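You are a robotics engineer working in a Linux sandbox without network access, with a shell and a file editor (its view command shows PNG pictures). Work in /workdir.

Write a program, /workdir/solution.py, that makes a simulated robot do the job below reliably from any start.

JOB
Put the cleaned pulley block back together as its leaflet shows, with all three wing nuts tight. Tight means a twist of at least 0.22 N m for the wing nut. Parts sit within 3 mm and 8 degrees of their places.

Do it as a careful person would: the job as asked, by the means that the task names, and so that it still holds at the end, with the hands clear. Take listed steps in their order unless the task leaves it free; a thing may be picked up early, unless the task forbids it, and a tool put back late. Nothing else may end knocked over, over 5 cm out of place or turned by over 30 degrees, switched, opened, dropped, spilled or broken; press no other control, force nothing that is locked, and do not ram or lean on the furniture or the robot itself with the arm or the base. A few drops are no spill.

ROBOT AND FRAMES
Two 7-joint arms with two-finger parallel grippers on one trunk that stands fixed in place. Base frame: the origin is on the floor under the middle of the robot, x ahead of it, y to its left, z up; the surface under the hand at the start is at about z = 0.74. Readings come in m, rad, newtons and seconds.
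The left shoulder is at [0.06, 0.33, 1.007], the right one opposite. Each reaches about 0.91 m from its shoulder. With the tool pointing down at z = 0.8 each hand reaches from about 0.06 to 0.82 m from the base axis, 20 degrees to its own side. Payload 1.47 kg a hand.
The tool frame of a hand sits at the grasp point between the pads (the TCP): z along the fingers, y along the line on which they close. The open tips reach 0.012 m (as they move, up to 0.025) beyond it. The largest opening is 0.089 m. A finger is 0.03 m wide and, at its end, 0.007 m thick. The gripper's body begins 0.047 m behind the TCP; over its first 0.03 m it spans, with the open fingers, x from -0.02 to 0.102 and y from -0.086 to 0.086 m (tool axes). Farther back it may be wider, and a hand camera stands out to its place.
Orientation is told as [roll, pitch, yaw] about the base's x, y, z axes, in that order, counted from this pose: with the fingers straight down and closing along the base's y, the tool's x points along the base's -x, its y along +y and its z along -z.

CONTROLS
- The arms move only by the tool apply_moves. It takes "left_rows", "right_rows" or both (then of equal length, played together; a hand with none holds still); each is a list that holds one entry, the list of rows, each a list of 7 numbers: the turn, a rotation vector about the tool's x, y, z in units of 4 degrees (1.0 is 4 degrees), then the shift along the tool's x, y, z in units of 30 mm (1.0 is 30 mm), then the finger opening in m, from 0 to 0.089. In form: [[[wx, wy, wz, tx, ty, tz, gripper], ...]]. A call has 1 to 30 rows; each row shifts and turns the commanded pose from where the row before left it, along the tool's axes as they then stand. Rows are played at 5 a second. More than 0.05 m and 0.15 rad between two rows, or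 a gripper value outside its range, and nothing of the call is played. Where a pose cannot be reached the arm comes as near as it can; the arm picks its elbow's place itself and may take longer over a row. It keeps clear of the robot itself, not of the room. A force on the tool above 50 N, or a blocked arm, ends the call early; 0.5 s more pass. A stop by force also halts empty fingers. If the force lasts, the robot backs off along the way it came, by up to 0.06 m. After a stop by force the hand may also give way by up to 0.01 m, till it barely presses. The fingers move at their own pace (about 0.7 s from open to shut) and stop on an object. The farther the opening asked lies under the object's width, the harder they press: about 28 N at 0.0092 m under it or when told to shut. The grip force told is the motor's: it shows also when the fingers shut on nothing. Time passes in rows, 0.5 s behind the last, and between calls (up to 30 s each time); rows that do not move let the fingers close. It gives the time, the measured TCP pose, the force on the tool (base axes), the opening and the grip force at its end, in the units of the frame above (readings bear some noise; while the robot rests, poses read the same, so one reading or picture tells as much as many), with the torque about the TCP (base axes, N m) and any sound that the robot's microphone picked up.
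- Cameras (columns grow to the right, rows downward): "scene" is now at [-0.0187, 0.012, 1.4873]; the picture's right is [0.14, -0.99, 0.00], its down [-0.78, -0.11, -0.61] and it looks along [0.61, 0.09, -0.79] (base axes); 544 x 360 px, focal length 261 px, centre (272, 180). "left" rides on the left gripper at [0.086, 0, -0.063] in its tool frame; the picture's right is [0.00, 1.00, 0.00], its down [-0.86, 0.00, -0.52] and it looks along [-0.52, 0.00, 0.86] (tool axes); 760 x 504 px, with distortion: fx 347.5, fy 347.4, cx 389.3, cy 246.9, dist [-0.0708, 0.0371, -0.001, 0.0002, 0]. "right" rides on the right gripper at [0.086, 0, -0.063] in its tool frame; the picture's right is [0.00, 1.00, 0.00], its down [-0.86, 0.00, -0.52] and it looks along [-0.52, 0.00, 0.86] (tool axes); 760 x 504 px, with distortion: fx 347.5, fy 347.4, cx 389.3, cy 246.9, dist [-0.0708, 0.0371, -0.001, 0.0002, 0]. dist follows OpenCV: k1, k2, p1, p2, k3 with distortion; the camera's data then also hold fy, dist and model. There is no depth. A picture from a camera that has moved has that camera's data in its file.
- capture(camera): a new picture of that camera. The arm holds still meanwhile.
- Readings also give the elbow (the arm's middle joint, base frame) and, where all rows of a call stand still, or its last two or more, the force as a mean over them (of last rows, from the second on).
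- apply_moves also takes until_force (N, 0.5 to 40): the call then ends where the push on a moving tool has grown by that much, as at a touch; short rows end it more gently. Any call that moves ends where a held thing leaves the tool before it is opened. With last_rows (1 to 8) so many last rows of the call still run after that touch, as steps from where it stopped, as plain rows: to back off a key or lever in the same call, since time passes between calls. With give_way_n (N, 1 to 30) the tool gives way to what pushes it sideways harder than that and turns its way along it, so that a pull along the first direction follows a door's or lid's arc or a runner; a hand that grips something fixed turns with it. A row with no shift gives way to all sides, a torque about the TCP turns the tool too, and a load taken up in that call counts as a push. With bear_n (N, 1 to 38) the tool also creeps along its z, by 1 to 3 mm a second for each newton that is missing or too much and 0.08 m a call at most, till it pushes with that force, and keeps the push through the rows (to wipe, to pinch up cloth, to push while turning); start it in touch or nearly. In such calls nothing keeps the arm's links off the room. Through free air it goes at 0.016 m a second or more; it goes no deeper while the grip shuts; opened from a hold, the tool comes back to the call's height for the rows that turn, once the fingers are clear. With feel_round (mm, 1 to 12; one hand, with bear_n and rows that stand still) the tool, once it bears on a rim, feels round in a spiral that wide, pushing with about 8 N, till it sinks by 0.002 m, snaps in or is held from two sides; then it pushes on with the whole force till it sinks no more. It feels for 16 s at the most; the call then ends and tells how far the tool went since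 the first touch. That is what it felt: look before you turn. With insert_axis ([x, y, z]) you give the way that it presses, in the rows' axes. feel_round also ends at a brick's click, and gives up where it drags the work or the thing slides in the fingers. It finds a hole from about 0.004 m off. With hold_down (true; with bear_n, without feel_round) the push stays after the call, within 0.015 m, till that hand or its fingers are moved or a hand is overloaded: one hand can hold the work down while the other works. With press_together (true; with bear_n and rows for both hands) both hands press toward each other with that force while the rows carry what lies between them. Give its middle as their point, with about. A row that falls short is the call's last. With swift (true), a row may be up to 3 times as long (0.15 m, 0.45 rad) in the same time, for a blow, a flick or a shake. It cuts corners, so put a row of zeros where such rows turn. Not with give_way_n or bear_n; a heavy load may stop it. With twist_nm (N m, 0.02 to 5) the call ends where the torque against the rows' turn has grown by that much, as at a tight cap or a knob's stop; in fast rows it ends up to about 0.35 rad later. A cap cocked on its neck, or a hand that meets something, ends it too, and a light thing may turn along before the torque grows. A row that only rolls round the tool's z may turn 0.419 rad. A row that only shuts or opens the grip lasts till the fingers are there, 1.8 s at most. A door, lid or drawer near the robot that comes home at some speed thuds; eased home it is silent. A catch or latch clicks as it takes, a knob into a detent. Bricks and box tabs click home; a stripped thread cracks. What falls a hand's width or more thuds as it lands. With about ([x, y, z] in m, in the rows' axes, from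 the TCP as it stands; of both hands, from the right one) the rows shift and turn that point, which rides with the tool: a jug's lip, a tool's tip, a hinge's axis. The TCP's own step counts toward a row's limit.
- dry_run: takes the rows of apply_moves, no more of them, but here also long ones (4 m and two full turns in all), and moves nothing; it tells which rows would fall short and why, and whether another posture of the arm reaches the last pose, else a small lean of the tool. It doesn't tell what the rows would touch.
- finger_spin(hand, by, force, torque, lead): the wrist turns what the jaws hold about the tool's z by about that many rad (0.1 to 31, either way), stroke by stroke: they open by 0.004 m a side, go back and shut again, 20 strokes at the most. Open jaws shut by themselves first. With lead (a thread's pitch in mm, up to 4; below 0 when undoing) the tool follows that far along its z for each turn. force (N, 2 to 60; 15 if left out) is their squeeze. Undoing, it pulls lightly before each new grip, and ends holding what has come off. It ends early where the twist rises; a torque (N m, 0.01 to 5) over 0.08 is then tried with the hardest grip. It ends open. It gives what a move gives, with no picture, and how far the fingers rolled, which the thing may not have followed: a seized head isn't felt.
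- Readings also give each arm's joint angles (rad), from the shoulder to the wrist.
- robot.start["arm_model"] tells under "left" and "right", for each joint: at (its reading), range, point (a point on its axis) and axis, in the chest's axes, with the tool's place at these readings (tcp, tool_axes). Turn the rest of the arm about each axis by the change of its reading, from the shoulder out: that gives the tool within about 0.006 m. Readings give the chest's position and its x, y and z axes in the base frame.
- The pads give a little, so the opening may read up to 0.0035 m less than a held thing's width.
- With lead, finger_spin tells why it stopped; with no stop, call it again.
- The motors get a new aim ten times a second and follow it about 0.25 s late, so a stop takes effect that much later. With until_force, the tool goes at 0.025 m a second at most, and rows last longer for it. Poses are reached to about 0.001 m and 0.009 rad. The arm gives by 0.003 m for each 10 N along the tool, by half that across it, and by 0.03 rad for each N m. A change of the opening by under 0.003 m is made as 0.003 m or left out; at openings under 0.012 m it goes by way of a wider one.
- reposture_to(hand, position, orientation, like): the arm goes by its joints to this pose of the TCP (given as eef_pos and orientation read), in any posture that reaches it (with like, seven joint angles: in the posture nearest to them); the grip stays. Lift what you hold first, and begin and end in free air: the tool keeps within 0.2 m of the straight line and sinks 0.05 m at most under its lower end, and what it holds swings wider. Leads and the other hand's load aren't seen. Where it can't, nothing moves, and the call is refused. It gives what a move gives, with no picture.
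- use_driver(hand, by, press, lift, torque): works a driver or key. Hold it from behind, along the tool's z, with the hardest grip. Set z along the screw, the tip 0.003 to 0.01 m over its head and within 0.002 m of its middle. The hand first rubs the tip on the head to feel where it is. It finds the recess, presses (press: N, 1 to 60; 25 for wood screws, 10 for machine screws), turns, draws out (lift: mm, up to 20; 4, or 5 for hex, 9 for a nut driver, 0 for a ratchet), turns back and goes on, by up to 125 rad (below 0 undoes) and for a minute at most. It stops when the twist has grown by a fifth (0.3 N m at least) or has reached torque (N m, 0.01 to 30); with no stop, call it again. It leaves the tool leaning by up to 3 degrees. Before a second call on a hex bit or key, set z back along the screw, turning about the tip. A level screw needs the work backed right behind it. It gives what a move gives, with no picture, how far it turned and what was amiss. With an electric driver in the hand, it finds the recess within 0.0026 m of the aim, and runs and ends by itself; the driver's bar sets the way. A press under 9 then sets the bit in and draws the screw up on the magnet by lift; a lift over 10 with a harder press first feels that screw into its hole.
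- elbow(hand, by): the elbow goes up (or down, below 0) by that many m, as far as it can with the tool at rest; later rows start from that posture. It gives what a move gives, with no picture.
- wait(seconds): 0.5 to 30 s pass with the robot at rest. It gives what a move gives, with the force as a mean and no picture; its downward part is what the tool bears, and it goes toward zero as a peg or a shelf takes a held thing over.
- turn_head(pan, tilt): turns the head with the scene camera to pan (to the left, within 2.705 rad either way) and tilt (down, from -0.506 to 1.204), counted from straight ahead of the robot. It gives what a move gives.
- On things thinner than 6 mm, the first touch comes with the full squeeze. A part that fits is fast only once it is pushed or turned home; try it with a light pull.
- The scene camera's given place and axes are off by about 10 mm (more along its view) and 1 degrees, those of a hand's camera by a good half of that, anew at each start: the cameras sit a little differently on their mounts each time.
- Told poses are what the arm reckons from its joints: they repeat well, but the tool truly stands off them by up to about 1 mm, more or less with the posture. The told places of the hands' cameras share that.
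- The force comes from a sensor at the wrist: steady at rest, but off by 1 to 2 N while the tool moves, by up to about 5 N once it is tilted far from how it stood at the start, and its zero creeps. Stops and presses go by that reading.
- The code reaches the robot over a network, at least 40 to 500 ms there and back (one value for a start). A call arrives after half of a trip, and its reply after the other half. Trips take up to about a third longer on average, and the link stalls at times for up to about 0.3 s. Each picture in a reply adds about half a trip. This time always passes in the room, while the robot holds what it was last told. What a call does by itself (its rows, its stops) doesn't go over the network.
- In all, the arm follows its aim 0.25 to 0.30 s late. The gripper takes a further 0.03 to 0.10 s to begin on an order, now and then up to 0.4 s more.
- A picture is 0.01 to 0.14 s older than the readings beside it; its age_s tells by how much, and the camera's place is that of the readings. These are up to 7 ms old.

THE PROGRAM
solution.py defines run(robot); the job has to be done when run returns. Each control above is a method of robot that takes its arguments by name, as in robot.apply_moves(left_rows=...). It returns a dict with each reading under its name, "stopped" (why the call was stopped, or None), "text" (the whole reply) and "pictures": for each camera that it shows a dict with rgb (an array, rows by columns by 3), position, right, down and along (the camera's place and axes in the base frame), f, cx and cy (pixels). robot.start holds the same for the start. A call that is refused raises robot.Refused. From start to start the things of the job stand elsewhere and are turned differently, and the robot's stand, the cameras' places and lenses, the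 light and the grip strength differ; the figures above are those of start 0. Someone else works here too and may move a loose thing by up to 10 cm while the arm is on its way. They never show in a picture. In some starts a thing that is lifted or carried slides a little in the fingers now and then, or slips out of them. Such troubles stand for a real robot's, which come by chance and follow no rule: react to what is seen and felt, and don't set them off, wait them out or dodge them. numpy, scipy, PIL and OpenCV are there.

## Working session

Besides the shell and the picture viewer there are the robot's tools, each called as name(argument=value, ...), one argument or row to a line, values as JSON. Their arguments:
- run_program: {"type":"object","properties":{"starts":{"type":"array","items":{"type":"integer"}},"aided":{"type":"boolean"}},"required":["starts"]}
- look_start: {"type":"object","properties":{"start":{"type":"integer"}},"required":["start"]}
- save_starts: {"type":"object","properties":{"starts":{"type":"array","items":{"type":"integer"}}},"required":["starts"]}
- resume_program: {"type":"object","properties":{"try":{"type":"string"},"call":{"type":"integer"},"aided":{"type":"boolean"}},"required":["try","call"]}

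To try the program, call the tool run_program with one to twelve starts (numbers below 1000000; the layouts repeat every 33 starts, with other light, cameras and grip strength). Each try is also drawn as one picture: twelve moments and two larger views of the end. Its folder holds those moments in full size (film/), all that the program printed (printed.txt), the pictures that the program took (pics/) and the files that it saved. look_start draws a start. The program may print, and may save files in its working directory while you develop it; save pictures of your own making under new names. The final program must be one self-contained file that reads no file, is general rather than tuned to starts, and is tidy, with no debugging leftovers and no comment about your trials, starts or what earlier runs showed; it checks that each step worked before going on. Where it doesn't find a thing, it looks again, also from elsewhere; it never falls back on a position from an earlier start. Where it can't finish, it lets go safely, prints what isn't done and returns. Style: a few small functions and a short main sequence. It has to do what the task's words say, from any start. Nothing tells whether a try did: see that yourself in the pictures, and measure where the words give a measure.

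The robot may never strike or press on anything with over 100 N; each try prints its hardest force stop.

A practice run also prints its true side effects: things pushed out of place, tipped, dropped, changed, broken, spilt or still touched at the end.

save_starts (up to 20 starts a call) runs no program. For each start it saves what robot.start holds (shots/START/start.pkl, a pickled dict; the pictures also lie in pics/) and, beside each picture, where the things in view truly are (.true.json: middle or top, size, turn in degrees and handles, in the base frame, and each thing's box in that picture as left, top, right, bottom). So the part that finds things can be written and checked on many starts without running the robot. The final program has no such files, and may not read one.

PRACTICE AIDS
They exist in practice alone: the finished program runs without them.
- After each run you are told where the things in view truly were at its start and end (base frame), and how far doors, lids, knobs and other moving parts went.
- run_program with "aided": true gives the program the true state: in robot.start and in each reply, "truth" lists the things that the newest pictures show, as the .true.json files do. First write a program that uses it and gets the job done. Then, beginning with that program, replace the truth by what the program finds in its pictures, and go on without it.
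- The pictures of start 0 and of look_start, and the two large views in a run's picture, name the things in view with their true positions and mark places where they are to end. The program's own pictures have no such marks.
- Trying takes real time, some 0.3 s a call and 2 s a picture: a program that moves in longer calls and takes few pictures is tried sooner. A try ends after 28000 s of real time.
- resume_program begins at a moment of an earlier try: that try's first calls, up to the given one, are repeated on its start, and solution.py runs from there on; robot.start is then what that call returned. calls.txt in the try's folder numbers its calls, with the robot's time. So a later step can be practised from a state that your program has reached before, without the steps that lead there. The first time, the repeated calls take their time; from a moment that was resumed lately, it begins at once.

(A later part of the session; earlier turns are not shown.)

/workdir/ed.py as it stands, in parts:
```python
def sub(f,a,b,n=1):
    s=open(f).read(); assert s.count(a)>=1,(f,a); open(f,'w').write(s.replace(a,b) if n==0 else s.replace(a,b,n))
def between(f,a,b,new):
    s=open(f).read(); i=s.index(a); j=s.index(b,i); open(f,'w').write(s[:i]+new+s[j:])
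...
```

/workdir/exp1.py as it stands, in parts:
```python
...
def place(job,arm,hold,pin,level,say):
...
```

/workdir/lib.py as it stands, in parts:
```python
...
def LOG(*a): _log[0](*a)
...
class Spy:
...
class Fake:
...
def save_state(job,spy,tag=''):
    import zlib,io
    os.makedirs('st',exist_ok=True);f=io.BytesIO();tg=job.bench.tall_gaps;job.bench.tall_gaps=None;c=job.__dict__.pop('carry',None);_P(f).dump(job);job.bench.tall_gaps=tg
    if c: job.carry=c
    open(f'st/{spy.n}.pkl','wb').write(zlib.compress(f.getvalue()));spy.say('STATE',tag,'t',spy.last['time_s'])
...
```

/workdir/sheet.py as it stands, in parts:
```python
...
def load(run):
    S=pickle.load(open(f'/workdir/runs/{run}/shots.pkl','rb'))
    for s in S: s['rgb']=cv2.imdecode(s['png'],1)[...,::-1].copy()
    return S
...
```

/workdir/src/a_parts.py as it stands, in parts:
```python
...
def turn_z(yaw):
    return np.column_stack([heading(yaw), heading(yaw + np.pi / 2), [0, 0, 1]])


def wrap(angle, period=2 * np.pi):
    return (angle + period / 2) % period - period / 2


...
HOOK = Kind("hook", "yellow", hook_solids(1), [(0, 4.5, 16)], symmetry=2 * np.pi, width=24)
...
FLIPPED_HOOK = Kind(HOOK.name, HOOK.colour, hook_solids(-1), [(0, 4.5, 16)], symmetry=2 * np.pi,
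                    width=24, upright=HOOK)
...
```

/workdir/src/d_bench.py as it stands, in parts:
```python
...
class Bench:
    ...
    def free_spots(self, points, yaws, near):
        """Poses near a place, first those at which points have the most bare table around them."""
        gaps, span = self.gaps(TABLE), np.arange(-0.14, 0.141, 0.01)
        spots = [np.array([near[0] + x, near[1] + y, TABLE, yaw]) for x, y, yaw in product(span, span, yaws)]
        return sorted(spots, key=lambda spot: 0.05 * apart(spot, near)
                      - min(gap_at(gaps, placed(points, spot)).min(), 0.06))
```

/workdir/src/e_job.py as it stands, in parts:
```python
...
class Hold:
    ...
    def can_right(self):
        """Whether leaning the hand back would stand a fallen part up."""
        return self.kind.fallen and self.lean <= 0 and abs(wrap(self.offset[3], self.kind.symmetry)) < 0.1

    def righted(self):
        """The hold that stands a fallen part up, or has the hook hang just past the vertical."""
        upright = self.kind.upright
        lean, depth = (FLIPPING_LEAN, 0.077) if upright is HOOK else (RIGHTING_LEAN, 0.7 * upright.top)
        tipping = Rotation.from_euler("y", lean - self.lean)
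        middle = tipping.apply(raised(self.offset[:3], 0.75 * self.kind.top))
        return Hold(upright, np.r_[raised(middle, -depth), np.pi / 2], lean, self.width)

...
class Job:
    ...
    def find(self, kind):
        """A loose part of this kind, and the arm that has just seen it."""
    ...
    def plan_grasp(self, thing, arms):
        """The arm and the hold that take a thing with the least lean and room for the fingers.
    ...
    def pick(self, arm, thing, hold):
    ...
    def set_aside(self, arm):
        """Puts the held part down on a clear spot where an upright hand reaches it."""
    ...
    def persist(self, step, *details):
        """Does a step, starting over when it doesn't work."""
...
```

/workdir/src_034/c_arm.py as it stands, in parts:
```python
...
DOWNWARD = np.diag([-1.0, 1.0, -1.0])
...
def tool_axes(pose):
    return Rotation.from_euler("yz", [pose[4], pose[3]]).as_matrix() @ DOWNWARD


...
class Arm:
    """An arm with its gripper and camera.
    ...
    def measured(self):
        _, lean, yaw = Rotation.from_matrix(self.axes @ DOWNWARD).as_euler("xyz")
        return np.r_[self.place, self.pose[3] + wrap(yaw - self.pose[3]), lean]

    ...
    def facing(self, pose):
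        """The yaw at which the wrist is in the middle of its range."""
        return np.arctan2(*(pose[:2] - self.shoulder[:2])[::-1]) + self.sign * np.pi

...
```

```bash
cd /workdir && sed -n 285,350p src/e_job.py; cat lib.py; cat dev_res.py; cat dev_full.py; cat ed.py; cat build.py
```

```text
        self.travel(arm, raised(hand, 0.045 if kind is CHEEK else 0.03))
        still = match(arm.view(), kind, thing.pose, (arm.opening - kind.width) / 3, 0.05)
        LOG("hover", kind.name, kind.fallen, arm.side, np.degrees(hold.lean), np.degrees(hold.offset[3]), round(still.score, 2), mm(still.pose - thing.pose))
        if still.score < 0.35 and not kind.fallen:
            raise Trouble(f"the {kind.name} has been moved")
        flat = thing.pose[2] + kind.tips <= TABLE
        if arm.feel(raised(hand, -3 * MM * flat), 6, 0.012 if flat else 0.024):
            LOG("touch", mm(arm.measured() - hand))
            if arm.place[2] > hand[2] + 4 * MM:
                raise Trouble(f"the fingers have met something over the {kind.name}")
            if kind is not WASHER:
                arm.move(raised(arm.pose, tip_depth(kind.width) - tip_depth(arm.width) + 0.5 * MM))
        arm.grip(0)
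        hold.settle(arm.measured(), thing.pose)
        if kind.fallen and not hold.can_right():
            hold.width = max(arm.width, 0.01)
        arm.hold = hold
        self.bench.remove(thing)
        LOG("gripped", arm.width, mm(arm.measured() - hand))
        if not arm.holds():
            raise Trouble(f"the jaws have not closed on the {kind.name}")
        self.misses = 0

    def release(self, arm):
        arm.grip(arm.width + 0.008)
        arm.hold = None
        arm.move(arm.above(arm.pose))

    def put_down(self, arm, poses):
        """Sets the held part down at the one of these poses that suits the wrist best."""
        hold = arm.hold
        hand = arm.handiest([hold.hand(pose) for pose in poses])
        tipped = abs(hand[4] - arm.pose[4]) > 0.1
        upright = np.r_[hand[:2], TRAVEL_HEIGHT, hand[3], 0]
        if tipped:
            self.travel(arm, upright)
        (self.travel if tipped else self.carry)(arm, raised(hand, 0.02))
        arm.feel(raised(hand, hold.kind.lowered_to), 4)
        pose = hold.part(arm.measured())
        LOG("put down", hold.kind.name, arm.stopped is not None, mm(pose))
        self.bench.enter(Thing(hold.kind, np.r_[pose[:2], TABLE, pose[3]], JUST_HANDLED))
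        self.release(arm)
        if tipped:
            arm.move(upright)

    def set_aside(self, arm):
        """Puts the held part down on a clear spot where an upright hand reaches it."""
        hold = arm.hold
        near = np.r_[0.47, np.clip(arm.place[1], -0.12, 0.28)]
        yaw = arm.facing(near) - arm.sign * np.pi / 2 * (hold.lean > 0.5)
        wrist = turn_z(-hold.offset[3]) @ [0.1 * np.sin(hold.lean), 0, 0]
        points = np.vstack([np.pad(hold.kind.edges[::4, :2], ((0, 0), (0, 1))), wrist / 2, wrist])
        for spot in self.bench.free_spots(points, [yaw + hold.offset[3]], near):
            hand = arm.within_turn(hold.hand(spot))
            if self.allows(arm, hand) and arm.reaches(np.r_[spot[:2], TRAVEL_HEIGHT, hand[3], 0]):
                return self.put_down(arm, [spot])
        raise Trouble(f"there is no room for the {hold.kind.name}")

    def drag_free(self, arm, kind, patch):
        """Presses the fingertips on a part that can't be gripped as it lies, and drags it clear."""
        room = sum(self.bench.gaps(TABLE + floor).clip(max=0.015) for floor in (0, 0.055))
        yaw, top, arm.opening = self.bench.way_out(patch), core(patch, room), 0.0
        turns = sorted(np.radians(np.arange(0, 360, 15)), key=lambda turn: abs(np.cos(turn)))
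        for lean, turn in product(LEANS[:-1], turns):
            corner = np.array([-np.sign(lean) * FINGER_HALF_WIDTH, 0, tip_depth(0)])
            hand = np.r_[top[:2], TABLE, yaw + turn, lean]
"""dev loader"""
import glob,pickle,json,time,sys,os
_log=[print]
def LOG(*a): _log[0](*a)
for _f in sorted(glob.glob('/workdir/src/*.py')): exec(compile(open(_f).read(),_f,'exec'))
np.set_printoptions(precision=2,suppress=True,linewidth=200)
NM={'red pinned cheek plate':CHEEK,'grooved sheave':SHEAVE,'brass bush':BUSH,'tall black spacer':SPACER,'short silver collar':COLLAR,'yellow hook':HOOK,'grey middle plate':MIDDLE,'red cover plate':COVER,'wide washer':WASHER,'wing nut':NUT}
def truth_things(s):
    T={}
    for c in('scene','left','right'):
        for t in json.load(open(f'/workdir/shots/{s}/pics/000_{c}.true.json'))['things']: T[(t['name'],*t['centre'])]=t
    out=[]
    for t in T.values():
        k=NM[t['name']];yaw=np.radians(t['yaw']);p=np.r_[t['centre'][:2],k.lies_at,yaw]
        if k is HOOK: p[:3]+=heading(yaw)*0.0335;p[3]=yaw+np.pi
        if k is MIDDLE: p[:3]-=heading(yaw)*0.0315
        if k is WASHER: p[3]=yaw+np.pi/2
        out.append(Thing(k,p,1))
    return out
class Spy:
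    def __init__(s,robot):
        s.robot=robot;s.start=robot.start;s.Refused=robot.Refused;s.n=0;s.f=open('log.txt','w');s.pics=open('pics.pkl','wb');s.np=0;s.last=robot.start;_log[0]=s.say
    def say(s,*a): print(f'[{s.n}]',*a,file=s.f,flush=True)
    def __getattr__(s,name):
        fn=getattr(s.robot,name)
        def call(**kw):
            s.n+=1;r=fn(**kw)
            if name=='capture':
                p=dict(r['pictures'][kw['camera']]);p['png']=cv2.imencode('.png',p.pop('rgb')[...,::-1])[1];p.update(hand=kw['camera'],n=s.n,read={k:v for k,v in s.last.items() if k not in('pictures','truth')},truth=r.get('truth'))
                pickle.dump(p,s.pics);s.pics.flush();s.say('   pic',s.np);s.np+=1
            elif name!='dry_run':
                s.last=r;h='left' if 'left_rows' in kw or kw.get('hand')=='left' else 'right'
                rows=kw.get(h+'_rows');o={k:v for k,v in kw.items() if 'rows' not in k}
                s.say('   ',name[:5],h[0],len(rows[0]) if rows else '',o or '',r[h+'_eef_pos'],np.degrees(r[h+'_orientation']).round(1).tolist(),'F',r[h+'_force'],'M',r[h+'_moment'],'w',r[h+'_grip_width'],r[h+'_grip_force'],'q',np.round(r[h+'_joint angles'],2).tolist(),'t',r['time_s'],(r["stopped"] or "")[:75],*[f'{k}={v}' for k,v in r.items() if 'sound' in k or 'microph' in k or 'heard' in k])
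            return r
        return call
def pics(run):
    out=[];f=open((glob.glob(f'/workdir/runs/{run}/pics.pkl')+glob.glob(f'/workdir/runs/{run}*/pics.pkl'))[0],'rb')
    while True:
        try: p=pickle.load(f)
        except EOFError: return out
        out.append(p)
def rgb(p):
    if 'rgb' not in p: p['rgb']=cv2.imdecode(p['png'],1)[...,::-1].copy()
    return p['rgb']
def sheet(ims,cols,out='/workdir/v/a.png',scale=1):
    ims=[cv2.resize(i,None,fx=scale,fy=scale,interpolation=cv2.INTER_AREA) for i in ims]
    while len(ims)%cols: ims.append(np.zeros_like(ims[0]))
    cv2.imwrite(out,np.vstack([np.hstack(ims[i:i+cols]) for i in range(0,len(ims),cols)])[...,::-1])
def overlay(im,v,kind,pose,size=300,h=30):
    pts,_=kind.rim(turn_z(-pose[3])@(v.eye-pose[:3]));uv=v.project(placed(pts,pose));c=np.round(uv.mean(0)).astype(int)
    h=int(max(h,np.abs(uv-c).max()+8));sc=size/2/h
    im=cv2.warpAffine(im,np.array([[sc,0,-(c[0]-h)*sc],[0,sc,-(c[1]-h)*sc]]),(size,size),flags=cv2.INTER_CUBIC)
    for q in (uv-c+h)*sc: cv2.circle(im,tuple(np.round(q).astype(int)),1,(0,255,0),-1)
    return im
def mm(p): return np.round(np.r_[p[:3]*1e3,np.degrees(p[3:])],2)
class Fake:
    def __init__(s,start): s.start=start
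def mkview(p,mount=np.zeros(6),slack=8*MM):
    rgb(p);a=Arm(Fake(p['read']),p['hand']);a.mount=mount;return a.view(p,slack)

class _P(pickle.Pickler):
    def persistent_id(s,o):
        if isinstance(o,Kind): return ('fallen' if o.fallen else 'kind',[k for k,v in globals().items() if v is o.upright and k.isupper()][0])
        if isinstance(o,Spy): return ('robot',)
def save_state(job,spy,tag=''):
    import zlib,io
    os.makedirs('st',exist_ok=True);f=io.BytesIO();tg=job.bench.tall_gaps;job.bench.tall_gaps=None;c=job.__dict__.pop('carry',None);_P(f).dump(job);job.bench.tall_gaps=tg
    if c: job.carry=c
    open(f'st/{spy.n}.pkl','wb').write(zlib.compress(f.getvalue()));spy.say('STATE',tag,'t',spy.last['time_s'])
def load_state(spy,run,n):
    import zlib,io
    class U(pickle.Unpickler):
        def persistent_load(s,p): return globals()[p[1]] if p[0]=='kind' else FALLEN[globals()[p[1]]] if p[0]=='fallen' else spy
    job=U(io.BytesIO(zlib.decompress(open((glob.glob(f'/workdir/runs/{run}/st/{n}.pkl')+glob.glob(f'/workdir/runs/{run}*/st/{n}.pkl'))[0],'rb').read()))).load()
    B=job.bench;tall=cv2.morphologyEx((~B.bare).astype(np.uint8),cv2.MORPH_OPEN,disc(0.04))>0
    B.tall_gaps=distance_transform_edt(~(tall&(XS>0.4)))*CELL
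    if spy: spy.n=n
    B.__dict__.setdefault('boards',[])
    job.__dict__.setdefault('may_be_on',False);job.__dict__.setdefault('nuts',{});job.__dict__.setdefault('misses',0);job.robot=spy
    return job

def inject(arm,spy,poses,k,job=None):
    """dev: opens the jaws from row k of a way, as a slip would"""
    poses=poses[:k+3]
    while len(poses)>30:
        n=len(poses)-20;arm.play(poses[:n]);poses=poses[n:];k-=n
    rows=arm.rows(poses)
    for r in rows[k:]: r[6]=min(arm.hold.width+0.012,0.088)
    arm.read(spy.apply_moves(**{arm.side+'_rows':[rows]}));arm.adopt_reading();arm.grip(0)
    LOG('INJECTED',arm.hold.kind.name,mm(arm.pose))
    raise Trouble('injected')

def truth_of(spy,name):
    return [(t['name'],t['centre'],t.get('tilt')) for t in spy.last.get('truth') or [] if name in t['name']]
def slippery(job,spy,rng,p=0.6,late=0.7,kinds=None):
    """dev: drops parts on the way to the block"""
    carry=job.carry;seen={}
    def wrapped(arm,goal):
        to_block=job.bench.stack and apart(goal,job.bench.block)<0.1 and goal[2]>0.82
        key=len(job.bench.stack)
        if to_block and key not in seen and (kinds is None or arm.hold.kind in kinds):
            seen[key]=1
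            if rng.random()<p:
                def follow(poses):
                    del arm.follow
                    d=np.linalg.norm(poses[:,:2]-goal[:2],axis=1)
                    at=rng.uniform(0,0.11) if rng.random()<late else rng.uniform(0.1,max(d[0],0.11))
                    k=max(min(int(np.argmax(d<at+0.025)),len(poses)-4),2)
                    try: inject(arm,spy,poses,k)
                    finally: save_state(job,spy,'dropped')
                arm.follow=follow
        carry(arm,goal)
    return wrapped

def resumed(spy):
    """dev: the saved state that belongs to the moment at which this try begins"""
    import re
    t=spy.start['time_s']
    if t==0: return None
    for f in sorted(glob.glob('/workdir/runs/*/log.txt'))[::-1]:
        txt=open(f).read()
        for n,tt in re.findall(r'\[(\d+)\] STATE .* t ([\d.]+)',txt):
            if abs(float(tt)-t)<3:
                job=load_state(spy,f.split('/')[-2],int(n))
                if all(np.linalg.norm(a.place-spy.start[a.side+'_eef_pos'])<0.003 for a in job.arms):
                    spy.say('resumed',f,n);return job
    raise Exception('no state')
def flow(job,spy,steps=99,screw=False):
    B=job.bench
    try:
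        if not B.stack:
            job.survey();job.persist(job.set_up_block);save_state(job,spy,'block')
        for step in LEAFLET[len(B.stack)-2:][:steps]:
            job.persist(job.fit,*step);save_state(job,spy,step[0].name);steps-=1
        for pin in (HOOK_PIN,MIDDLE_PIN,TIE_PIN):
            if steps>0 and pin not in job.nuts:
                job.persist(job.start_nut,pin);save_state(job,spy,'nut');steps-=1
            if screw: job.persist(job.screw_down,pin);save_state(job,spy,'tight')
        if screw:
            for pin in (HOOK_PIN,MIDDLE_PIN,TIE_PIN): job.persist(job.screw_down,pin)
            print([(round(n.twist,2),round(n.height*1e3,1)) for n in job.nuts.values()])
        print('done',len(B.stack))
    except Trouble as t:
        print('FAILED',t,len(B.stack));job.let_go()
    for a in job.arms: job.park(a)
import sys; sys.path.insert(0,'/workdir')
import lib
from lib import *
def run(robot):
    spy=Spy(robot);t=robot.start['time_s']
    run_,n,kind,was=('034_start230',103,BUSH,(.455,.044)) if t<300 else ('034_start226',173,HOOK,(.6,.46))
    job=load_state(spy,run_,n);B=job.bench
    for a in job.arms: a.read(robot.start);a.adopt_reading()
    B.remove(min(B.loose(kind),key=lambda x:apart(x.pose,was)))
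    B.things.append(Thing(kind,np.r_[job.arms[0].place[:2],TABLE,0],JUST_HANDLED));job.may_be_on=True
    flow(job,spy,2)
import sys; sys.path.insert(0,'/workdir')
import lib
from lib import *
def run(robot):
    spy=Spy(robot);persist=Job.persist
    def saving(job,step,*d):
        persist(job,step,*d);save_state(job,spy,step.__name__+' '+' '.join(getattr(x,'name',str(x)) for x in d))
        if step.__name__=='screw_down': LOG('NUTS',[(round(float(n.twist),2),round(float(n.height)*1e3,1)) for n in job.nuts.values()])
    Job.persist=saving
    lib.run(spy)
def sub(f,a,b,n=1):
    s=open(f).read(); assert s.count(a)>=1,(f,a); open(f,'w').write(s.replace(a,b) if n==0 else s.replace(a,b,n))
def between(f,a,b,new):
    s=open(f).read(); i=s.index(a); j=s.index(b,i); open(f,'w').write(s[:i]+new+s[j:])
A='src/a_parts.py';B='src/b_vision.py';C='src/c_arm.py';D='src/d_bench.py';E='src/e_job.py'
"""assembles the final program from src/"""
import glob,re,sys,ast
t=''.join(open(f).read() for f in sorted(glob.glob('/workdir/src/*.py')))
t=''.join(l for l in t.splitlines(True) if not l.lstrip().startswith('LOG('))
ast.parse(t);assert 'LOG' not in t and 'mm(' not in t
open(sys.argv[1] if len(sys.argv)>1 else '/workdir/solution.py','w').write(t)
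print(len(t.splitlines()),'lines; longest',max(map(len,t.splitlines())))
```

```bash
cd /workdir && ls runs | tail -15; ./lg 036 | grep -v locate | cut -c1-200 | head -120
```

```text
033_start221
033_start223
033_start224
034_start178
034_start224
034_start225
034_start226
034_start228
034_start230
034_start231
034_start232
034_start233
034_start235
035_start230
036_start226
[175] block left [ 0.04 -0.53  0.    0.33] 0.93 0.93 0.93
[177] on hook 0.09 -73.57015680089788
[180] block right [-0.14  0.76  0.   -0.08] 0.96 0.94 0.92
[184] search hook [374.02 -20.98 740.  ] [408.93  36.05 740.   172.91] 1
[187] block left [ 0.13 -0.85  0.    0.08] 0.95 0.94 0.93
[191] hover hook True left 0.0 0.0 0.73 [0. 0. 0. 0.]
[193] gripped 0.024 [ 0.35  0.11  0.24 -0.09  0.  ]
[196] put down hook True [379.86  76.41 740.96 143.92]
[203] search hook [379.86  76.41 740.  ] [332.57   2.63 740.    57.23] 1
[207] hover hook True left 0.0 0.0 0.75 [ 0.    0.    0.   -2.15]
[208] touch [-0.58  0.34  2.86 -0.03  0.  ]
[210] gripped 0.024 [-0.68  0.14  3.86 -0.03  0.  ]
[213] put down hook True [379.3   83.35 741.46 139.5 ]
[221] search hook [379.3   83.35 740.  ] [297.37  30.17 740.    24.49] 1
[228] hover hook True left -20.0 0.0 0.64 [0. 0. 0. 0.]
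[230] gripped 0.024 [-0.36  0.2   0.62 -0.34  0.23]
[231] TROUBLE the left arm has not got where it was sent
[237] hover hook True left -20.0 0.0 0.64 [1.96 0.   0.   2.15]
[239] gripped 0.024 [-0.13  0.29  0.03 -0.05  0.23]
[240] TROUBLE the left arm has not got where it was sent
[247] search hook [276.4   24.65 740.  ] [224.76  67.04 740.    22.54] 1
[253] block right [-0.02  0.95  0.   -0.05] 0.95 0.88 0.87
[257] hover hook False right 0.0 180.0 0.95 [1.96 0.   0.   0.  ]
[259] gripped 0.024 [-0.24 -0.43 -0.3  -0.29  0.  ]
[263] seat hook 4.5 True [ 0.16 -0.14 -0.1  -0.13  0.  ] [-0.3 -0.1  0.5]
[268] block right [-0.2   0.19  0.   -0.19] 0.96 0.85 0.86
[273] on hook 0.96 -0.9376541989028097
[273] STATE hook t 730.1
[277] hover middle plate False right 0.0 0.0 0.99 [0. 2. 0. 0.]
[279] gripped 0.0597 [-0.07 -0.51  0.24 -0.08 -0.17]
[282] seat middle plate 4.5 True [ 0.36  0.04 -0.3   0.01  0.  ] [0.  0.3 0.2]
[287] block right [ 0.36 -0.47  0.   -0.09] 0.91 0.81 0.8
[287] on middle plate 0.66 [ 0.    0.    0.   -1.85]
[287] STATE middle plate t 766.2
```

```bash
cd /workdir && ./rng 036_start226 226 246 | cut -c1-260; ls runs/036_start226 runs/036_start226/film; cat rng
```

```text
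[226]     repos l  {'hand': 'left', 'position': [0.37615675323112757, 0.06675190002910605, 0.95], 'orientation': [0, 0, np.float64(0.42737036625699654)], 'like': [np.float64(0.6945219615359548), 0, 0, 2.1, 0, 1, np.
[227]  l 10  [0.2936, 0.0284, 0.7995] [0.0, -19.8, 24.5] F [0.5, 0.9, -0.2] w 0.0359 0.0 q [0.7, 0.04, 0.33, 2.57, -0.66, 0.6, -1.12] t 624.7 
[228] hover hook True left -20.0 0.0 0.64 [0. 0. 0. 0.]
[229]  l 7 {'until_force': 6} [0.2945, 0.0289, 0.7694] [0.0, -19.8, 24.5] F [0.5, 1.0, -0.1] w 0.0359 0.1 q [0.7, 0.14, 0.3, 2.56, -0.81, 0.55, -0.99] t 627.5 
[230]  l 2  [0.2943, 0.029, 0.7694] [0.0, -19.8, 24.0] F [0.1, 0.8, 0.0] w 0.024 27.6 q [0.7, 0.14, 0.3, 2.56, -0.81, 0.54, -1.0] t 628.8 
[230] gripped 0.024 [-0.36  0.2   0.62 -0.34  0.23]
[231]  l 19  [0.2942, 0.0292, 0.8512] [0.0, -19.9, 24.3] F [0.7, 0.8, -0.2] w 0.0 21.8 q [0.7, -0.12, 0.35, 2.56, -0.48, 0.72, -1.3] t 630.5 STOP5 the held thing left the tool; the commanded p
[231] TROUBLE the left arm has not got where it was sent
[232]  l 2  [0.2941, 0.029, 0.8513] [0.1, -19.9, 24.3] F [0.8, 0.6, -0.1] w 0.0081 0.1 q [0.71, -0.12, 0.35, 2.56, -0.48, 0.72, -1.3] t 632.0 
[233]  l 5  [0.2944, 0.0291, 0.8595] [0.1, -19.9, 24.3] F [0.2, 1.0, -0.3] w 0.0081 0.0 q [0.71, -0.14, 0.35, 2.55, -0.45, 0.74, -1.32] t 633.8 
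[234]  l 21  [0.3022, 0.0953, 0.8606] [-0.1, 19.9, 54.4] F [0.7, -0.8, -0.5] w 0.0875 0.1 q [0.68, -0.26, -0.08, 2.67, 0.46, 0.8, -1.93] t 639.5 
[236]  l 17  [0.291, 0.0308, 0.7992] [-0.1, -19.8, 24.0] F [0.5, 0.7, 0.2] w 0.0359 0.1 q [0.66, 0.03, 0.37, 2.58, -0.67, 0.59, -1.12] t 644.6 
[237] hover hook True left -20.0 0.0 0.64 [1.96 0.   0.   2.15]
[238]  l 7 {'until_force': 6} [0.2908, 0.031, 0.7688] [-0.1, -19.8, 24.0] F [0.3, 0.7, 0.2] w 0.0356 0.0 q [0.66, 0.13, 0.34, 2.57, -0.82, 0.54, -0.99] t 647.5 
[239]  l 2  [0.2909, 0.0311, 0.7689] [-0.1, -19.8, 24.0] F [0.6, 0.7, 0.0] w 0.024 28.6 q [0.66, 0.13, 0.34, 2.57, -0.82, 0.54, -0.99] t 648.7 
[239] gripped 0.024 [-0.13  0.29  0.03 -0.05  0.23]
[240]  l 19  [0.2915, 0.0311, 0.8599] [0.1, -19.8, 24.3] F [0.3, 0.9, -0.2] w 0.0 22.5 q [0.68, -0.15, 0.38, 2.56, -0.44, 0.74, -1.33] t 650.5 STOP6 the held thing left the tool; the commanded p
[240] TROUBLE the left arm has not got where it was sent
[241]  l 2  [0.2916, 0.0309, 0.8599] [0.1, -19.8, 24.3] F [0.2, 0.9, -0.2] w 0.0081 0.1 q [0.68, -0.15, 0.38, 2.56, -0.44, 0.74, -1.33] t 652.0 
[242]  l 5  [0.2916, 0.0309, 0.8599] [0.1, -19.8, 24.3] F [0.4, 0.9, 0.0] w 0.0081 0.2 q [0.68, -0.15, 0.38, 2.56, -0.44, 0.74, -1.33] t 653.9 
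[243]  l 17  [0.3003, 0.0978, 0.8612] [0.2, 19.9, 54.3] F [0.8, -0.7, -0.3] w 0.0883 0.0 q [0.66, -0.27, -0.07, 2.67, 0.46, 0.81, -1.94] t 658.2 
[245]  l 30  [0.2176, 0.0187, 0.8613] [0.3, 20.1, -174.8] F [0.4, 1.4, -0.4] w 0.0883 0.1 q [0.08, -0.77, 1.27, 2.69, 0.6, 0.74, 0.91] t 665.7 
[246]  l 2  [0.2167, 0.0192, 0.8609] [0.0, 20.0, -174.6] F [0.9, 0.8, -0.2] w 0.0883 0.0 q [0.08, -0.77, 1.27, 2.69, 0.6, 0.74, 0.92] t 666.9 

runs/036_start226:
calls.txt
film
film.png
log.txt
pics
pics.pkl
printed.txt
solution.py
st

runs/036_start226/film:
00_0s.png
01_35s.png
02_66s.png
03_107s.png
04_141s.png
05_182s.png
06_229s.png
07_297s.png
08_375s.png
09_522s.png
10_651s.png
11_774s.png
#!/bin/bash
awk -F'[][]' -v a=$2 -v b=$3 '$2>=a && $2<=b' /workdir/runs/$1/log.txt | grep -v -e '   pic' -e "${4:-locate}" | sed -e 's/ M \[[^]]*\]//' -e 's/    apply//' -e 's/stopped in row \([0-9]*\) ([a-z ]*): /STOP\1 /' -e 's/the force on the tool//' | cut -c1-215; echo
```

```bash
cd /workdir && cp -r src src_036 && python - <<'EOF'
from ed import *
sub(C,'''        _, lean, yaw = Rotation.from_matrix(self.axes @ DOWNWARD).as_euler("xyz")
''','''        yaw = np.arctan2(-self.axes[0, 1], self.axes[1, 1])
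        lean = np.arctan2(self.axes[2, 0], -self.axes[2, 2])
''')
sub(E,'''        """Whether leaning the hand back would stand a fallen part up."""
        return self.kind.fallen and self.lean <= 0 and abs(wrap(self.offset[3], self.kind.symmetry)) < 0.1
''','''        """Whether leaning the hand back would stand a fallen part up, or turn the hook over."""
        leans_enough = self.lean < 0 if self.kind is FLIPPED_HOOK else self.lean <= 0
        return self.kind.fallen and leans_enough and abs(wrap(self.offset[3], self.kind.symmetry)) < 0.1
''')
between(E,'''        hold = arm.hold
        near = np.r_[0.47''','''        for spot in self.bench.free_spots(points''','''        hold, flipped = arm.hold, arm.hold.kind is FLIPPED_HOOK
        near = np.r_[0.47, np.clip(arm.place[1], -0.12, 0.28)]
        yaw = arm.facing(near) - arm.sign * np.pi / 2 * (hold.lean > 0.5 or flipped)
        hand_room = [-0.11, 0, 0] if flipped else turn_z(-hold.offset[3]) @ [0.1 * np.sin(hold.lean), 0, 0]
        points = np.vstack([np.pad(hold.kind.edges[::4, :2], ((0, 0), (0, 1))), np.outer([0.5, 1], hand_room)])
''')
EOF
cat > dev_flip.py <<'EOF'
import sys; sys.path.insert(0,'/workdir')
import lib
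from lib import *
def run(robot):
    spy=Spy(robot);persist=Job.persist
    def force_flip(job):
        for _ in range(4):
            arm,thing=job.find(HOOK)
            if thing.kind is FLIPPED_HOOK: return
            thing.kind=FLIPPED_HOOK
            arm,hold=job.plan_grasp(thing,[arm])
            if not hold: LOG('NOHOLD');return
            job.pick(arm,thing,hold)
            right=hold.can_right()
            if right: arm.hold=hold.righted()
            job.set_aside(arm)
            if right: LOG('FORCED FLIP');return
    def saving(job,step,*d):
        if d and d[0] is HOOK: persist(job,lambda: force_flip(job));save_state(job,spy,'flipped')
        persist(job,step,*d);save_state(job,spy,step.__name__+' '+' '.join(getattr(x,'name',str(x)) for x in d))
        if step.__name__=='screw_down': LOG('NUTS',[(round(float(n.twist),2),round(float(n.height)*1e3,1)) for n in job.nuts.values()])
    Job.persist=saving
    lib.run(spy)
EOF
cp dev_flip.py solution.py; python -c "
from lib import *
s=pickle.load(open('shots/0/start.pkl','rb'));a=Arm(Fake(s),'left');print(a.pose,a.measured())
for p in ([0,0,0,.3,1.4],[0,0,0,-2,-.3]):
    a.axes=tool_axes(np.array(p));a.pose=np.array(p,float);print(a.measured())
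"; cat ev; cat lg
```

```text
[0.37 0.14 1.08 0.   0.  ] [0.37 0.14 1.08 0.   0.  ]
[0.37 0.14 1.08 0.3  1.4 ]
[ 0.37  0.14  1.08 -2.   -0.3 ]
#!/bin/bash
./lg $1 | grep -e INJ -e TROU -e STATE -e drag -e 'put down' -e 'felt' -e 'rummage.*(' -e 'press' | grep -v -e 'STATE dropped' -e 'TROUBLE injected' | sed -e 's/np.int64//' -e 's/  */ /g' | cut -c1-${2:-130}
#!/bin/bash
grep -v '^\[[0-9]*\]    ' /workdir/runs/$1*/log.txt
```

run_program(
  starts=[236,237,239,241,242,243,246,247],
)

```text
start 236: the program ran to its end; ended at 1508 s after 650 calls; force stops 0; side effects: none; picture: runs/037_start236/film.png
truly, at the start (base frame, m): red pinned cheek plate middle [0.356, -0.096, 0.77], turned 120.0 degrees; grooved sheave middle [0.604, 0.374, 0.748], turned 46.0 degrees; brass bush middle [0.353, 0.381, 0.749], turned -5.0 degrees; tall black spacer middle [0.51, 0.302, 0.749], turned 111.0 degrees; short silver collar middle [0.503, -0.008, 0.746], turned -74.0 degrees; grooved sheave middle [0.543, 0.098, 0.748], turned 141.0 degrees; brass bush middle [0.509, 0.195, 0.749], turned 161.0 degrees; tall black spacer middle [0.614, 0.067, 0.749], turned 56.0 degrees; short silver collar middle [0.55, 0.019, 0.746], turned -94.0 degrees; yellow hook middle [0.351, 0.256, 0.748], turned -22.0 degrees; grey middle plate middle [0.635, -0.134, 0.756], turned -95.0 degrees; red cover plate middle [0.726, -0.13, 0.756], turned -95.0 degrees; wide washer middle [0.683, 0.213, 0.756], turned -82.0 degrees; wide washer middle [0.691, 0.159, 0.756], turned -82.0 degrees; wide washer middle [0.698, 0.104, 0.756], turned -82.0 degrees; wing nut middle [0.479, -0.108, 0.749], turned -34.0 degrees
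truly, at the end (base frame, m): red pinned cheek plate middle [0.416, -0.046, 0.77], turned 41.0 degrees; yellow hook middle [0.349, -0.104, 0.765], turned 43.0 degrees; grey middle plate middle [0.44, -0.025, 0.765], turned 42.0 degrees; red cover plate middle [0.416, -0.046, 0.787], turned -139.0 degrees; wide washer middle [0.457, -0.009, 0.791], turned 146.0 degrees; wide washer middle [0.375, -0.082, 0.791], turned 146.0 degrees; wide washer middle [0.416, -0.045, 0.791], turned 146.0 degrees; wing nut middle [0.375, -0.082, 0.801], turned -168.0 degrees; wing nut middle [0.416, -0.046, 0.801], turned 106.0 degrees; rusty size twenty-four socket middle [0.515, -0.435, 0.758], turned -90.0 degrees; rusty size fourteen socket middle [0.515, -0.5, 0.753], turned -90.0 degrees; rusty size seventeen socket middle [0.515, -0.37, 0.754], turned -90.0 degrees; rusty size twelve socket middle [0.58, -0.435, 0.752], turned -90.0 degrees; rusty size twenty-two socket middle [0.58, -0.5, 0.756], turned -90.0 degrees; rusty size nineteen socket middle [0.58, -0.37, 0.755], turned -90.0 degrees; long grey tube middle [0.66, -0.52, 0.762], turned -90.0 degrees
The pulley block is together and its three wing nuts are tight.

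start 237: the program ran to its end; ended at 1260 s after 607 calls; force stops 0; side effects: none; picture: runs/037_start237/film.png
truly, at the start (base frame, m): red pinned cheek plate middle [0.454, 0.187, 0.77], turned -3.0 degrees; grooved sheave middle [0.52, 0.533, 0.748], turned 84.0 degrees; brass bush middle [0.719, 0.481, 0.749], turned -107.0 degrees; tall black spacer middle [0.6, 0.027, 0.749], turned 69.0 degrees; short silver collar middle [0.748, 0.294, 0.746], turned 62.0 degrees; grooved sheave middle [0.632, 0.485, 0.748], turned 61.0 degrees; brass bush middle [0.576, 0.09, 0.749], turned -7.0 degrees; tall black spacer middle [0.506, 0.068, 0.749], turned 39.0 degrees; short silver collar middle [0.514, -0.068, 0.746], turned -126.0 degrees; yellow hook middle [0.456, 0.356, 0.748], turned -178.0 degrees; grey middle plate middle [0.648, -0.07, 0.756], turned -106.0 degrees; red cover plate middle [0.739, -0.082, 0.756], turned -106.0 degrees; wide washer middle [0.576, 0.239, 0.756], turned -57.0 degrees; wide washer middle [0.606, 0.193, 0.756], turned -57.0 degrees; wide washer middle [0.636, 0.147, 0.756], turned -57.0 degrees; wing nut middle [0.373, -0.154, 0.749], turned -147.0 degrees
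truly, at the end (base frame, m): red pinned cheek plate middle [0.409, 0.021, 0.77], turned -135.0 degrees; yellow hook middle [0.472, 0.083, 0.765], turned -135.0 degrees; grey middle plate middle [0.386, -0.001, 0.765], turned -135.0 degrees; red cover plate middle [0.408, 0.021, 0.787], turned -135.0 degrees; wide washer middle [0.37, -0.018, 0.791], turned 151.0 degrees; wide washer middle [0.409, 0.021, 0.791], turned 150.0 degrees; wide washer middle [0.447, 0.06, 0.791], turned 148.0 degrees; wing nut middle [0.448, 0.06, 0.801], turned -148.0 degrees; rusty size fourteen socket middle [0.515, -0.4, 0.753], turned -90.0 degrees; rusty size twenty-four socket middle [0.515, -0.335, 0.758], turned -90.0 degrees; rusty size twenty-two socket middle [0.58, -0.4, 0.756], turned -90.0 degrees; white rack base middle [0.57, -0.55, 0.792], turned -90.0 degrees; rusty size twelve socket middle [0.58, -0.335, 0.752], turned -90.0 degrees; rusty size seventeen socket middle [0.515, -0.27, 0.754], turned -90.0 degrees; long grey tube middle [0.66, -0.42, 0.762], turned -90.0 degrees; rusty size nineteen socket middle [0.58, -0.27, 0.755], turned -90.0 degrees
The pulley block is together and its three wing nuts are tight.

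start 239: the program ran to its end; ended at 1368 s after 622 calls; force stops 0; side effects: none; picture: runs/037_start239/film.png
truly, at the start (base frame, m): red pinned cheek plate middle [0.562, 0.091, 0.77], turned -52.0 degrees; grooved sheave middle [0.624, 0.433, 0.748], turned -177.0 degrees; brass bush middle [0.52, 0.391, 0.749], turned 157.0 degrees; tall black spacer middle [0.462, 0.187, 0.749], turned -67.0 degrees; short silver collar middle [0.794, -0.09, 0.746], turned 147.0 degrees; grooved sheave middle [0.405, 0.223, 0.748], turned -85.0 degrees; brass bush middle [0.468, 0.261, 0.749], turned -63.0 degrees; tall black spacer middle [0.436, 0.134, 0.749], turned 131.0 degrees; short silver collar middle [0.373, 0.105, 0.746], turned 168.0 degrees; yellow hook middle [0.615, 0.296, 0.748], turned -131.0 degrees; grey middle plate middle [0.621, -0.086, 0.756], turned -93.0 degrees; red cover plate middle [0.711, -0.079, 0.756], turned -93.0 degrees; wide washer middle [0.692, 0.179, 0.756], turned -98.0 degrees; wide washer middle [0.684, 0.125, 0.756], turned -98.0 degrees; wide washer middle [0.676, 0.07, 0.756], turned -98.0 degrees; wing nut middle [0.53, 0.256, 0.749], turned 174.0 degrees
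truly, at the end (base frame, m): red pinned cheek plate middle [0.457, 0.028, 0.77], turned -63.0 degrees; yellow hook middle [0.497, -0.051, 0.765], turned 119.0 degrees; grey middle plate middle [0.442, 0.056, 0.765], turned 118.0 degrees; red cover plate middle [0.457, 0.028, 0.787], turned 117.0 degrees; wide washer middle [0.432, 0.077, 0.791], turned -154.0 degrees; wide washer middle [0.482, -0.02, 0.791], turned -137.0 degrees; wide washer middle [0.457, 0.028, 0.791], turned -141.0 degrees; wing nut middle [0.432, 0.077, 0.801], turned -45.0 degrees; wing nut middle [0.457, 0.028, 0.801], turned -172.0 degrees; wing nut middle [0.482, -0.021, 0.801], turned 171.0 degrees; rusty size fourteen socket middle [0.515, -0.45, 0.753], turned -90.0 degrees; rusty size twenty-four socket middle [0.515, -0.385, 0.758], turned -90.0 degrees; rusty size seventeen socket middle [0.515, -0.32, 0.754], turned -90.0 degrees; rusty size twenty-two socket middle [0.58, -0.45, 0.756], turned -90.0 degrees; rusty size twelve socket middle [0.58, -0.385, 0.752], turned -90.0 degrees; rusty size nineteen socket middle [0.58, -0.32, 0.755], turned -90.0 degrees
The pulley block is together and its three wing nuts are tight.

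start 241: the program ran to its end; ended at 1408 s after 624 calls; force stops 0; side effects: none; picture: runs/037_start241/film.png
truly, at the start (base frame, m): red pinned cheek plate middle [0.533, -0.142, 0.77], turned -106.0 degrees; grooved sheave middle [0.399, 0.139, 0.748], turned 170.0 degrees; brass bush middle [0.555, -0.017, 0.749], turned 27.0 degrees; tall black spacer middle [0.526, 0.151, 0.749], turned 14.0 degrees; short silver collar middle [0.634, -0.116, 0.746], turned -165.0 degrees; grooved sheave middle [0.533, 0.287, 0.748], turned -177.0 degrees; brass bush middle [0.738, 0.138, 0.749], turned 71.0 degrees; tall black spacer middle [0.59, 0.136, 0.749], turned -10.0 degrees; short silver collar middle [0.423, -0.242, 0.746], turned -90.0 degrees; yellow hook middle [0.681, 0.192, 0.748], turned 98.0 degrees; grey middle plate middle [0.669, -0.283, 0.756], turned -116.0 degrees; red cover plate middle [0.755, -0.311, 0.756], turned -116.0 degrees; wide washer middle [0.674, 0.075, 0.756], turned -96.0 degrees; wide washer middle [0.669, 0.02, 0.756], turned -96.0 degrees; wide washer middle [0.664, -0.034, 0.756], turned -96.0 degrees; wing nut middle [0.436, -0.064, 0.749], turned -68.0 degrees
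truly, at the end (base frame, m): red pinned cheek plate middle [0.38, 0.076, 0.77], turned 140.0 degrees; yellow hook middle [0.313, 0.133, 0.765], turned -40.0 degrees; grey middle plate middle [0.404, 0.055, 0.765], turned -41.0 degrees; red cover plate middle [0.381, 0.075, 0.787], turned 140.0 degrees; wide washer middle [0.422, 0.041, 0.791], turned -116.0 degrees; wide washer middle [0.38, 0.076, 0.791], turned -117.0 degrees; wide washer middle [0.338, 0.111, 0.791], turned -138.0 degrees; wing nut middle [0.338, 0.111, 0.801], turned 42.0 degrees; wing nut middle [0.422, 0.04, 0.801], turned -123.0 degrees; rusty size seventeen socket middle [0.515, -0.47, 0.754], turned -90.0 degrees; rusty size twenty-four socket middle [0.515, -0.535, 0.758], turned -90.0 degrees; rusty size nineteen socket middle [0.58, -0.47, 0.755], turned -90.0 degrees; red banana plug middle [0.385, 0.616, 0.747], turned 176.0 degrees; rusty size fourteen socket middle [0.515, -0.6, 0.753], turned -90.0 degrees; rusty size twelve socket middle [0.58, -0.535, 0.752], turned -90.0 degrees; red banana plug middle [0.352, 0.608, 0.747], turned 176.0 degrees
The pulley block is together and its three wing nuts are tight.

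start 242: the program ran to its end; ended at 1346 s after 578 calls; force stops 0; side effects: none; picture: runs/037_start242/film.png
truly, at the start (base frame, m): red pinned cheek plate middle [0.621, 0.411, 0.77], turned -85.0 degrees; grooved sheave middle [0.707, 0.537, 0.748], turned 68.0 degrees; brass bush middle [0.754, 0.374, 0.749], turned -109.0 degrees; tall black spacer middle [0.616, 0.533, 0.749], turned 105.0 degrees; short silver collar middle [0.649, 0.106, 0.746], turned 60.0 degrees; grooved sheave middle [0.497, 0.476, 0.748], turned -66.0 degrees; brass bush middle [0.697, 0.401, 0.749], turned -155.0 degrees; tall black spacer middle [0.649, 0.184, 0.749], turned -98.0 degrees; short silver collar middle [0.569, 0.105, 0.746], turned -63.0 degrees; yellow hook middle [0.461, 0.371, 0.748], turned -155.0 degrees; grey middle plate middle [0.641, -0.117, 0.756], turned -76.0 degrees; red cover plate middle [0.725, -0.082, 0.756], turned -76.0 degrees; wide washer middle [0.739, 0.244, 0.756], turned -107.0 degrees; wide washer middle [0.723, 0.191, 0.756], turned -107.0 degrees; wide washer middle [0.707, 0.138, 0.756], turned -107.0 degrees; wing nut middle [0.542, -0.01, 0.749], turned -123.0 degrees
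truly, at the end (base frame, m): red pinned cheek plate middle [0.464, -0.005, 0.77], turned 101.0 degrees; grooved sheave middle [0.464, -0.006, 0.753], turned -27.0 degrees; tall black spacer middle [0.473, -0.059, 0.776], turned 11.0 degrees; short silver collar middle [0.453, 0.049, 0.78], turned -4.0 degrees; grooved sheave middle [0.464, -0.006, 0.776], turned -164.0 degrees; brass bush middle [0.463, -0.005, 0.776], turned 116.0 degrees; yellow hook middle [0.448, 0.082, 0.764], turned -79.0 degrees; grey middle plate middle [0.469, -0.036, 0.765], turned -79.0 degrees; red cover plate middle [0.507, 0.071, 0.742], turned -93.0 degrees; wing nut middle [0.558, -0.014, 0.749], turned -125.0 degrees; wing nut middle [0.496, 0.145, 0.749], turned 155.0 degrees; wing nut middle [0.591, 0.19, 0.749], turned -135.0 degrees; rusty size fourteen socket middle [0.565, -0.4, 0.753], turned -90.0 degrees; rusty size twenty-four socket middle [0.565, -0.335, 0.758], turned -90.0 degrees; rusty size twenty-two socket middle [0.63, -0.4, 0.756], turned -90.0 degrees; rusty size seventeen socket middle [0.565, -0.27, 0.754], turned -90.0 degrees
Stopped: no cover plate is to be seen. Not done: put on the cover plate; put on the washer; put on the washer; put on the washer; start the wing nut on the hook pin; tighten the wing nut on the hook pin; start the wing nut on the middle pin; tighten the wing nut on the middle pin; start the wing nut on the tie pin; tighten the wing nut on the tie pin; retighten the wing nut on the hook pin; retighten the wing nut on the middle pin; retighten the wing nut on the tie pin.

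start 243: the program ran to its end; ended at 1191 s after 603 calls; force stops 0; side effects: none; picture: runs/037_start243/film.png
truly, at the start (base frame, m): red pinned cheek plate middle [0.567, 0.182, 0.77], turned -2.0 degrees; grooved sheave middle [0.386, 0.287, 0.748], turned 124.0 degrees; brass bush middle [0.561, 0.437, 0.749], turned 161.0 degrees; tall black spacer middle [0.601, 0.32, 0.749], turned -5.0 degrees; short silver collar middle [0.662, -0.211, 0.746], turned -21.0 degrees; grooved sheave middle [0.545, 0.05, 0.748], turned -171.0 degrees; brass bush middle [0.558, 0.267, 0.749], turned -41.0 degrees; tall black spacer middle [0.607, 0.27, 0.749], turned -175.0 degrees; short silver collar middle [0.594, -0.041, 0.746], turned -171.0 degrees; yellow hook middle [0.437, 0.406, 0.748], turned 125.0 degrees; grey middle plate middle [0.655, -0.079, 0.756], turned -90.0 degrees; red cover plate middle [0.745, -0.067, 0.756], turned -90.0 degrees; wide washer middle [0.704, 0.25, 0.756], turned -95.0 degrees; wide washer middle [0.699, 0.195, 0.756], turned -95.0 degrees; wide washer middle [0.694, 0.14, 0.756], turned -95.0 degrees; wing nut middle [0.627, 0.03, 0.749], turned -4.0 degrees
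truly, at the end (base frame, m): red pinned cheek plate middle [0.458, -0.057, 0.77], turned -51.0 degrees; yellow hook middle [0.403, 0.012, 0.765], turned -50.0 degrees; grey middle plate middle [0.478, -0.082, 0.765], turned -51.0 degrees; red cover plate middle [0.458, -0.057, 0.787], turned 129.0 degrees; wide washer middle [0.492, -0.1, 0.791], turned -141.0 degrees; wide washer middle [0.458, -0.058, 0.791], turned 29.0 degrees; wide washer middle [0.423, -0.015, 0.791], turned 25.0 degrees; wing nut middle [0.423, -0.014, 0.801], turned 106.0 degrees; wing nut middle [0.492, -0.1, 0.801], turned -46.0 degrees; wing nut middle [0.458, -0.057, 0.801], turned 113.0 degrees; rusty size fourteen socket middle [0.515, -0.4, 0.753], turned -90.0 degrees; rusty size twenty-four socket middle [0.515, -0.335, 0.758], turned -90.0 degrees; rusty size twenty-two socket middle [0.58, -0.4, 0.756], turned -90.0 degrees; white rack base middle [0.57, -0.55, 0.792], turned -90.0 degrees; rusty size twelve socket middle [0.58, -0.335, 0.752], turned -90.0 degrees; rusty size seventeen socket middle [0.515, -0.27, 0.754], turned -90.0 degrees
The pulley block is together and its three wing nuts are tight.

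start 246: the program ran to its end; ended at 1561 s after 655 calls; force stops 0; side effects: none; picture: runs/037_start246/film.png
truly, at the start (base frame, m): red pinned cheek plate middle [0.535, -0.052, 0.77], turned 89.0 degrees; grooved sheave middle [0.695, 0.422, 0.748], turned -162.0 degrees; brass bush middle [0.761, 0.331, 0.749], turned -36.0 degrees; tall black spacer middle [0.668, 0.163, 0.749], turned 177.0 degrees; short silver collar middle [0.699, 0.247, 0.746], turned 1.0 degrees; grooved sheave middle [0.603, 0.215, 0.748], turned -1.0 degrees; brass bush middle [0.738, 0.252, 0.749], turned -115.0 degrees; tall black spacer middle [0.71, 0.33, 0.749], turned -43.0 degrees; short silver collar middle [0.536, 0.132, 0.746], turned -40.0 degrees; yellow hook middle [0.471, 0.206, 0.748], turned 100.0 degrees; grey middle plate middle [0.673, -0.048, 0.756], turned -100.0 degrees; red cover plate middle [0.763, -0.052, 0.756], turned -100.0 degrees; wide washer middle [0.719, 0.174, 0.756], turned -86.0 degrees; wide washer middle [0.723, 0.119, 0.756], turned -86.0 degrees; wide washer middle [0.727, 0.064, 0.756], turned -86.0 degrees; wing nut middle [0.794, 0.179, 0.749], turned 32.0 degrees
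truly, at the end (base frame, m): red pinned cheek plate middle [0.461, 0.029, 0.77], turned -58.0 degrees; grooved sheave middle [0.461, 0.028, 0.775], turned 125.0 degrees; yellow hook middle [0.507, -0.047, 0.765], turned 123.0 degrees; grey middle plate middle [0.445, 0.055, 0.765], turned 121.0 degrees; red cover plate middle [0.461, 0.029, 0.787], turned 122.0 degrees; wide washer middle [0.432, 0.075, 0.791], turned -136.0 degrees; wide washer middle [0.49, -0.018, 0.791], turned -134.0 degrees; wide washer middle [0.461, 0.029, 0.791], turned -133.0 degrees; wing nut middle [0.49, -0.018, 0.801], turned -67.0 degrees; wing nut middle [0.461, 0.029, 0.801], turned -64.0 degrees; wing nut middle [0.432, 0.075, 0.801], turned -143.0 degrees; rusty size fourteen socket middle [0.565, -0.45, 0.753], turned -90.0 degrees; rusty size twenty-four socket middle [0.565, -0.385, 0.758], turned -90.0 degrees; rusty size seventeen socket middle [0.565, -0.32, 0.754], turned -90.0 degrees; rusty size twenty-two socket middle [0.63, -0.45, 0.756], turned -90.0 degrees; rusty size twelve socket middle [0.63, -0.385, 0.752], turned -90.0 degrees
The pulley block is together and its three wing nuts are tight.

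start 247: the program ran to its end; ended at 1256 s after 602 calls; force stops 0; side effects: none; picture: runs/037_start247/film.png
truly, at the start (base frame, m): red pinned cheek plate middle [0.534, 0.011, 0.77], turned -95.0 degrees; grooved sheave middle [0.378, 0.255, 0.748], turned -157.0 degrees; brass bush middle [0.7, 0.403, 0.749], turned -38.0 degrees; tall black spacer middle [0.59, 0.268, 0.749], turned -166.0 degrees; short silver collar middle [0.461, -0.011, 0.746], turned 44.0 degrees; grooved sheave middle [0.366, 0.069, 0.748], turned 32.0 degrees; brass bush middle [0.683, 0.31, 0.749], turned 97.0 degrees; tall black spacer middle [0.632, 0.105, 0.749], turned 125.0 degrees; short silver collar middle [0.521, -0.134, 0.746], turned 75.0 degrees; yellow hook middle [0.506, 0.453, 0.748], turned 5.0 degrees; grey middle plate middle [0.609, -0.189, 0.756], turned -65.0 degrees; red cover plate middle [0.685, -0.139, 0.756], turned -65.0 degrees; wide washer middle [0.727, 0.173, 0.756], turned -94.0 degrees; wide washer middle [0.723, 0.118, 0.756], turned -94.0 degrees; wide washer middle [0.72, 0.063, 0.756], turned -94.0 degrees; wing nut middle [0.484, -0.143, 0.749], turned -87.0 degrees
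truly, at the end (base frame, m): red pinned cheek plate middle [0.531, 0.045, 0.77], turned -148.0 degrees; yellow hook middle [0.607, 0.091, 0.765], turned -148.0 degrees; grey middle plate middle [0.505, 0.028, 0.765], turned -148.0 degrees; red cover plate middle [0.531, 0.045, 0.787], turned 32.0 degrees; wide washer middle [0.485, 0.016, 0.791], turned -73.0 degrees; wide washer middle [0.578, 0.074, 0.791], turned -73.0 degrees; wide washer middle [0.531, 0.045, 0.791], turned -71.0 degrees; wing nut middle [0.485, 0.016, 0.801], turned 43.0 degrees; wing nut middle [0.531, 0.045, 0.801], turned 16.0 degrees; rusty size twenty-four socket middle [0.515, -0.435, 0.758], turned -90.0 degrees; rusty size fourteen socket middle [0.515, -0.5, 0.753], turned -90.0 degrees; rusty size seventeen socket middle [0.515, -0.37, 0.754], turned -90.0 degrees; rusty size twelve socket middle [0.58, -0.435, 0.752], turned -90.0 degrees; rusty size twenty-two socket middle [0.58, -0.5, 0.756], turned -90.0 degrees; rusty size nineteen socket middle [0.58, -0.37, 0.755], turned -90.0 degrees; long grey tube middle [0.66, -0.52, 0.762], turned -90.0 degrees
The pulley block is together and its three wing nuts are tight.
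```

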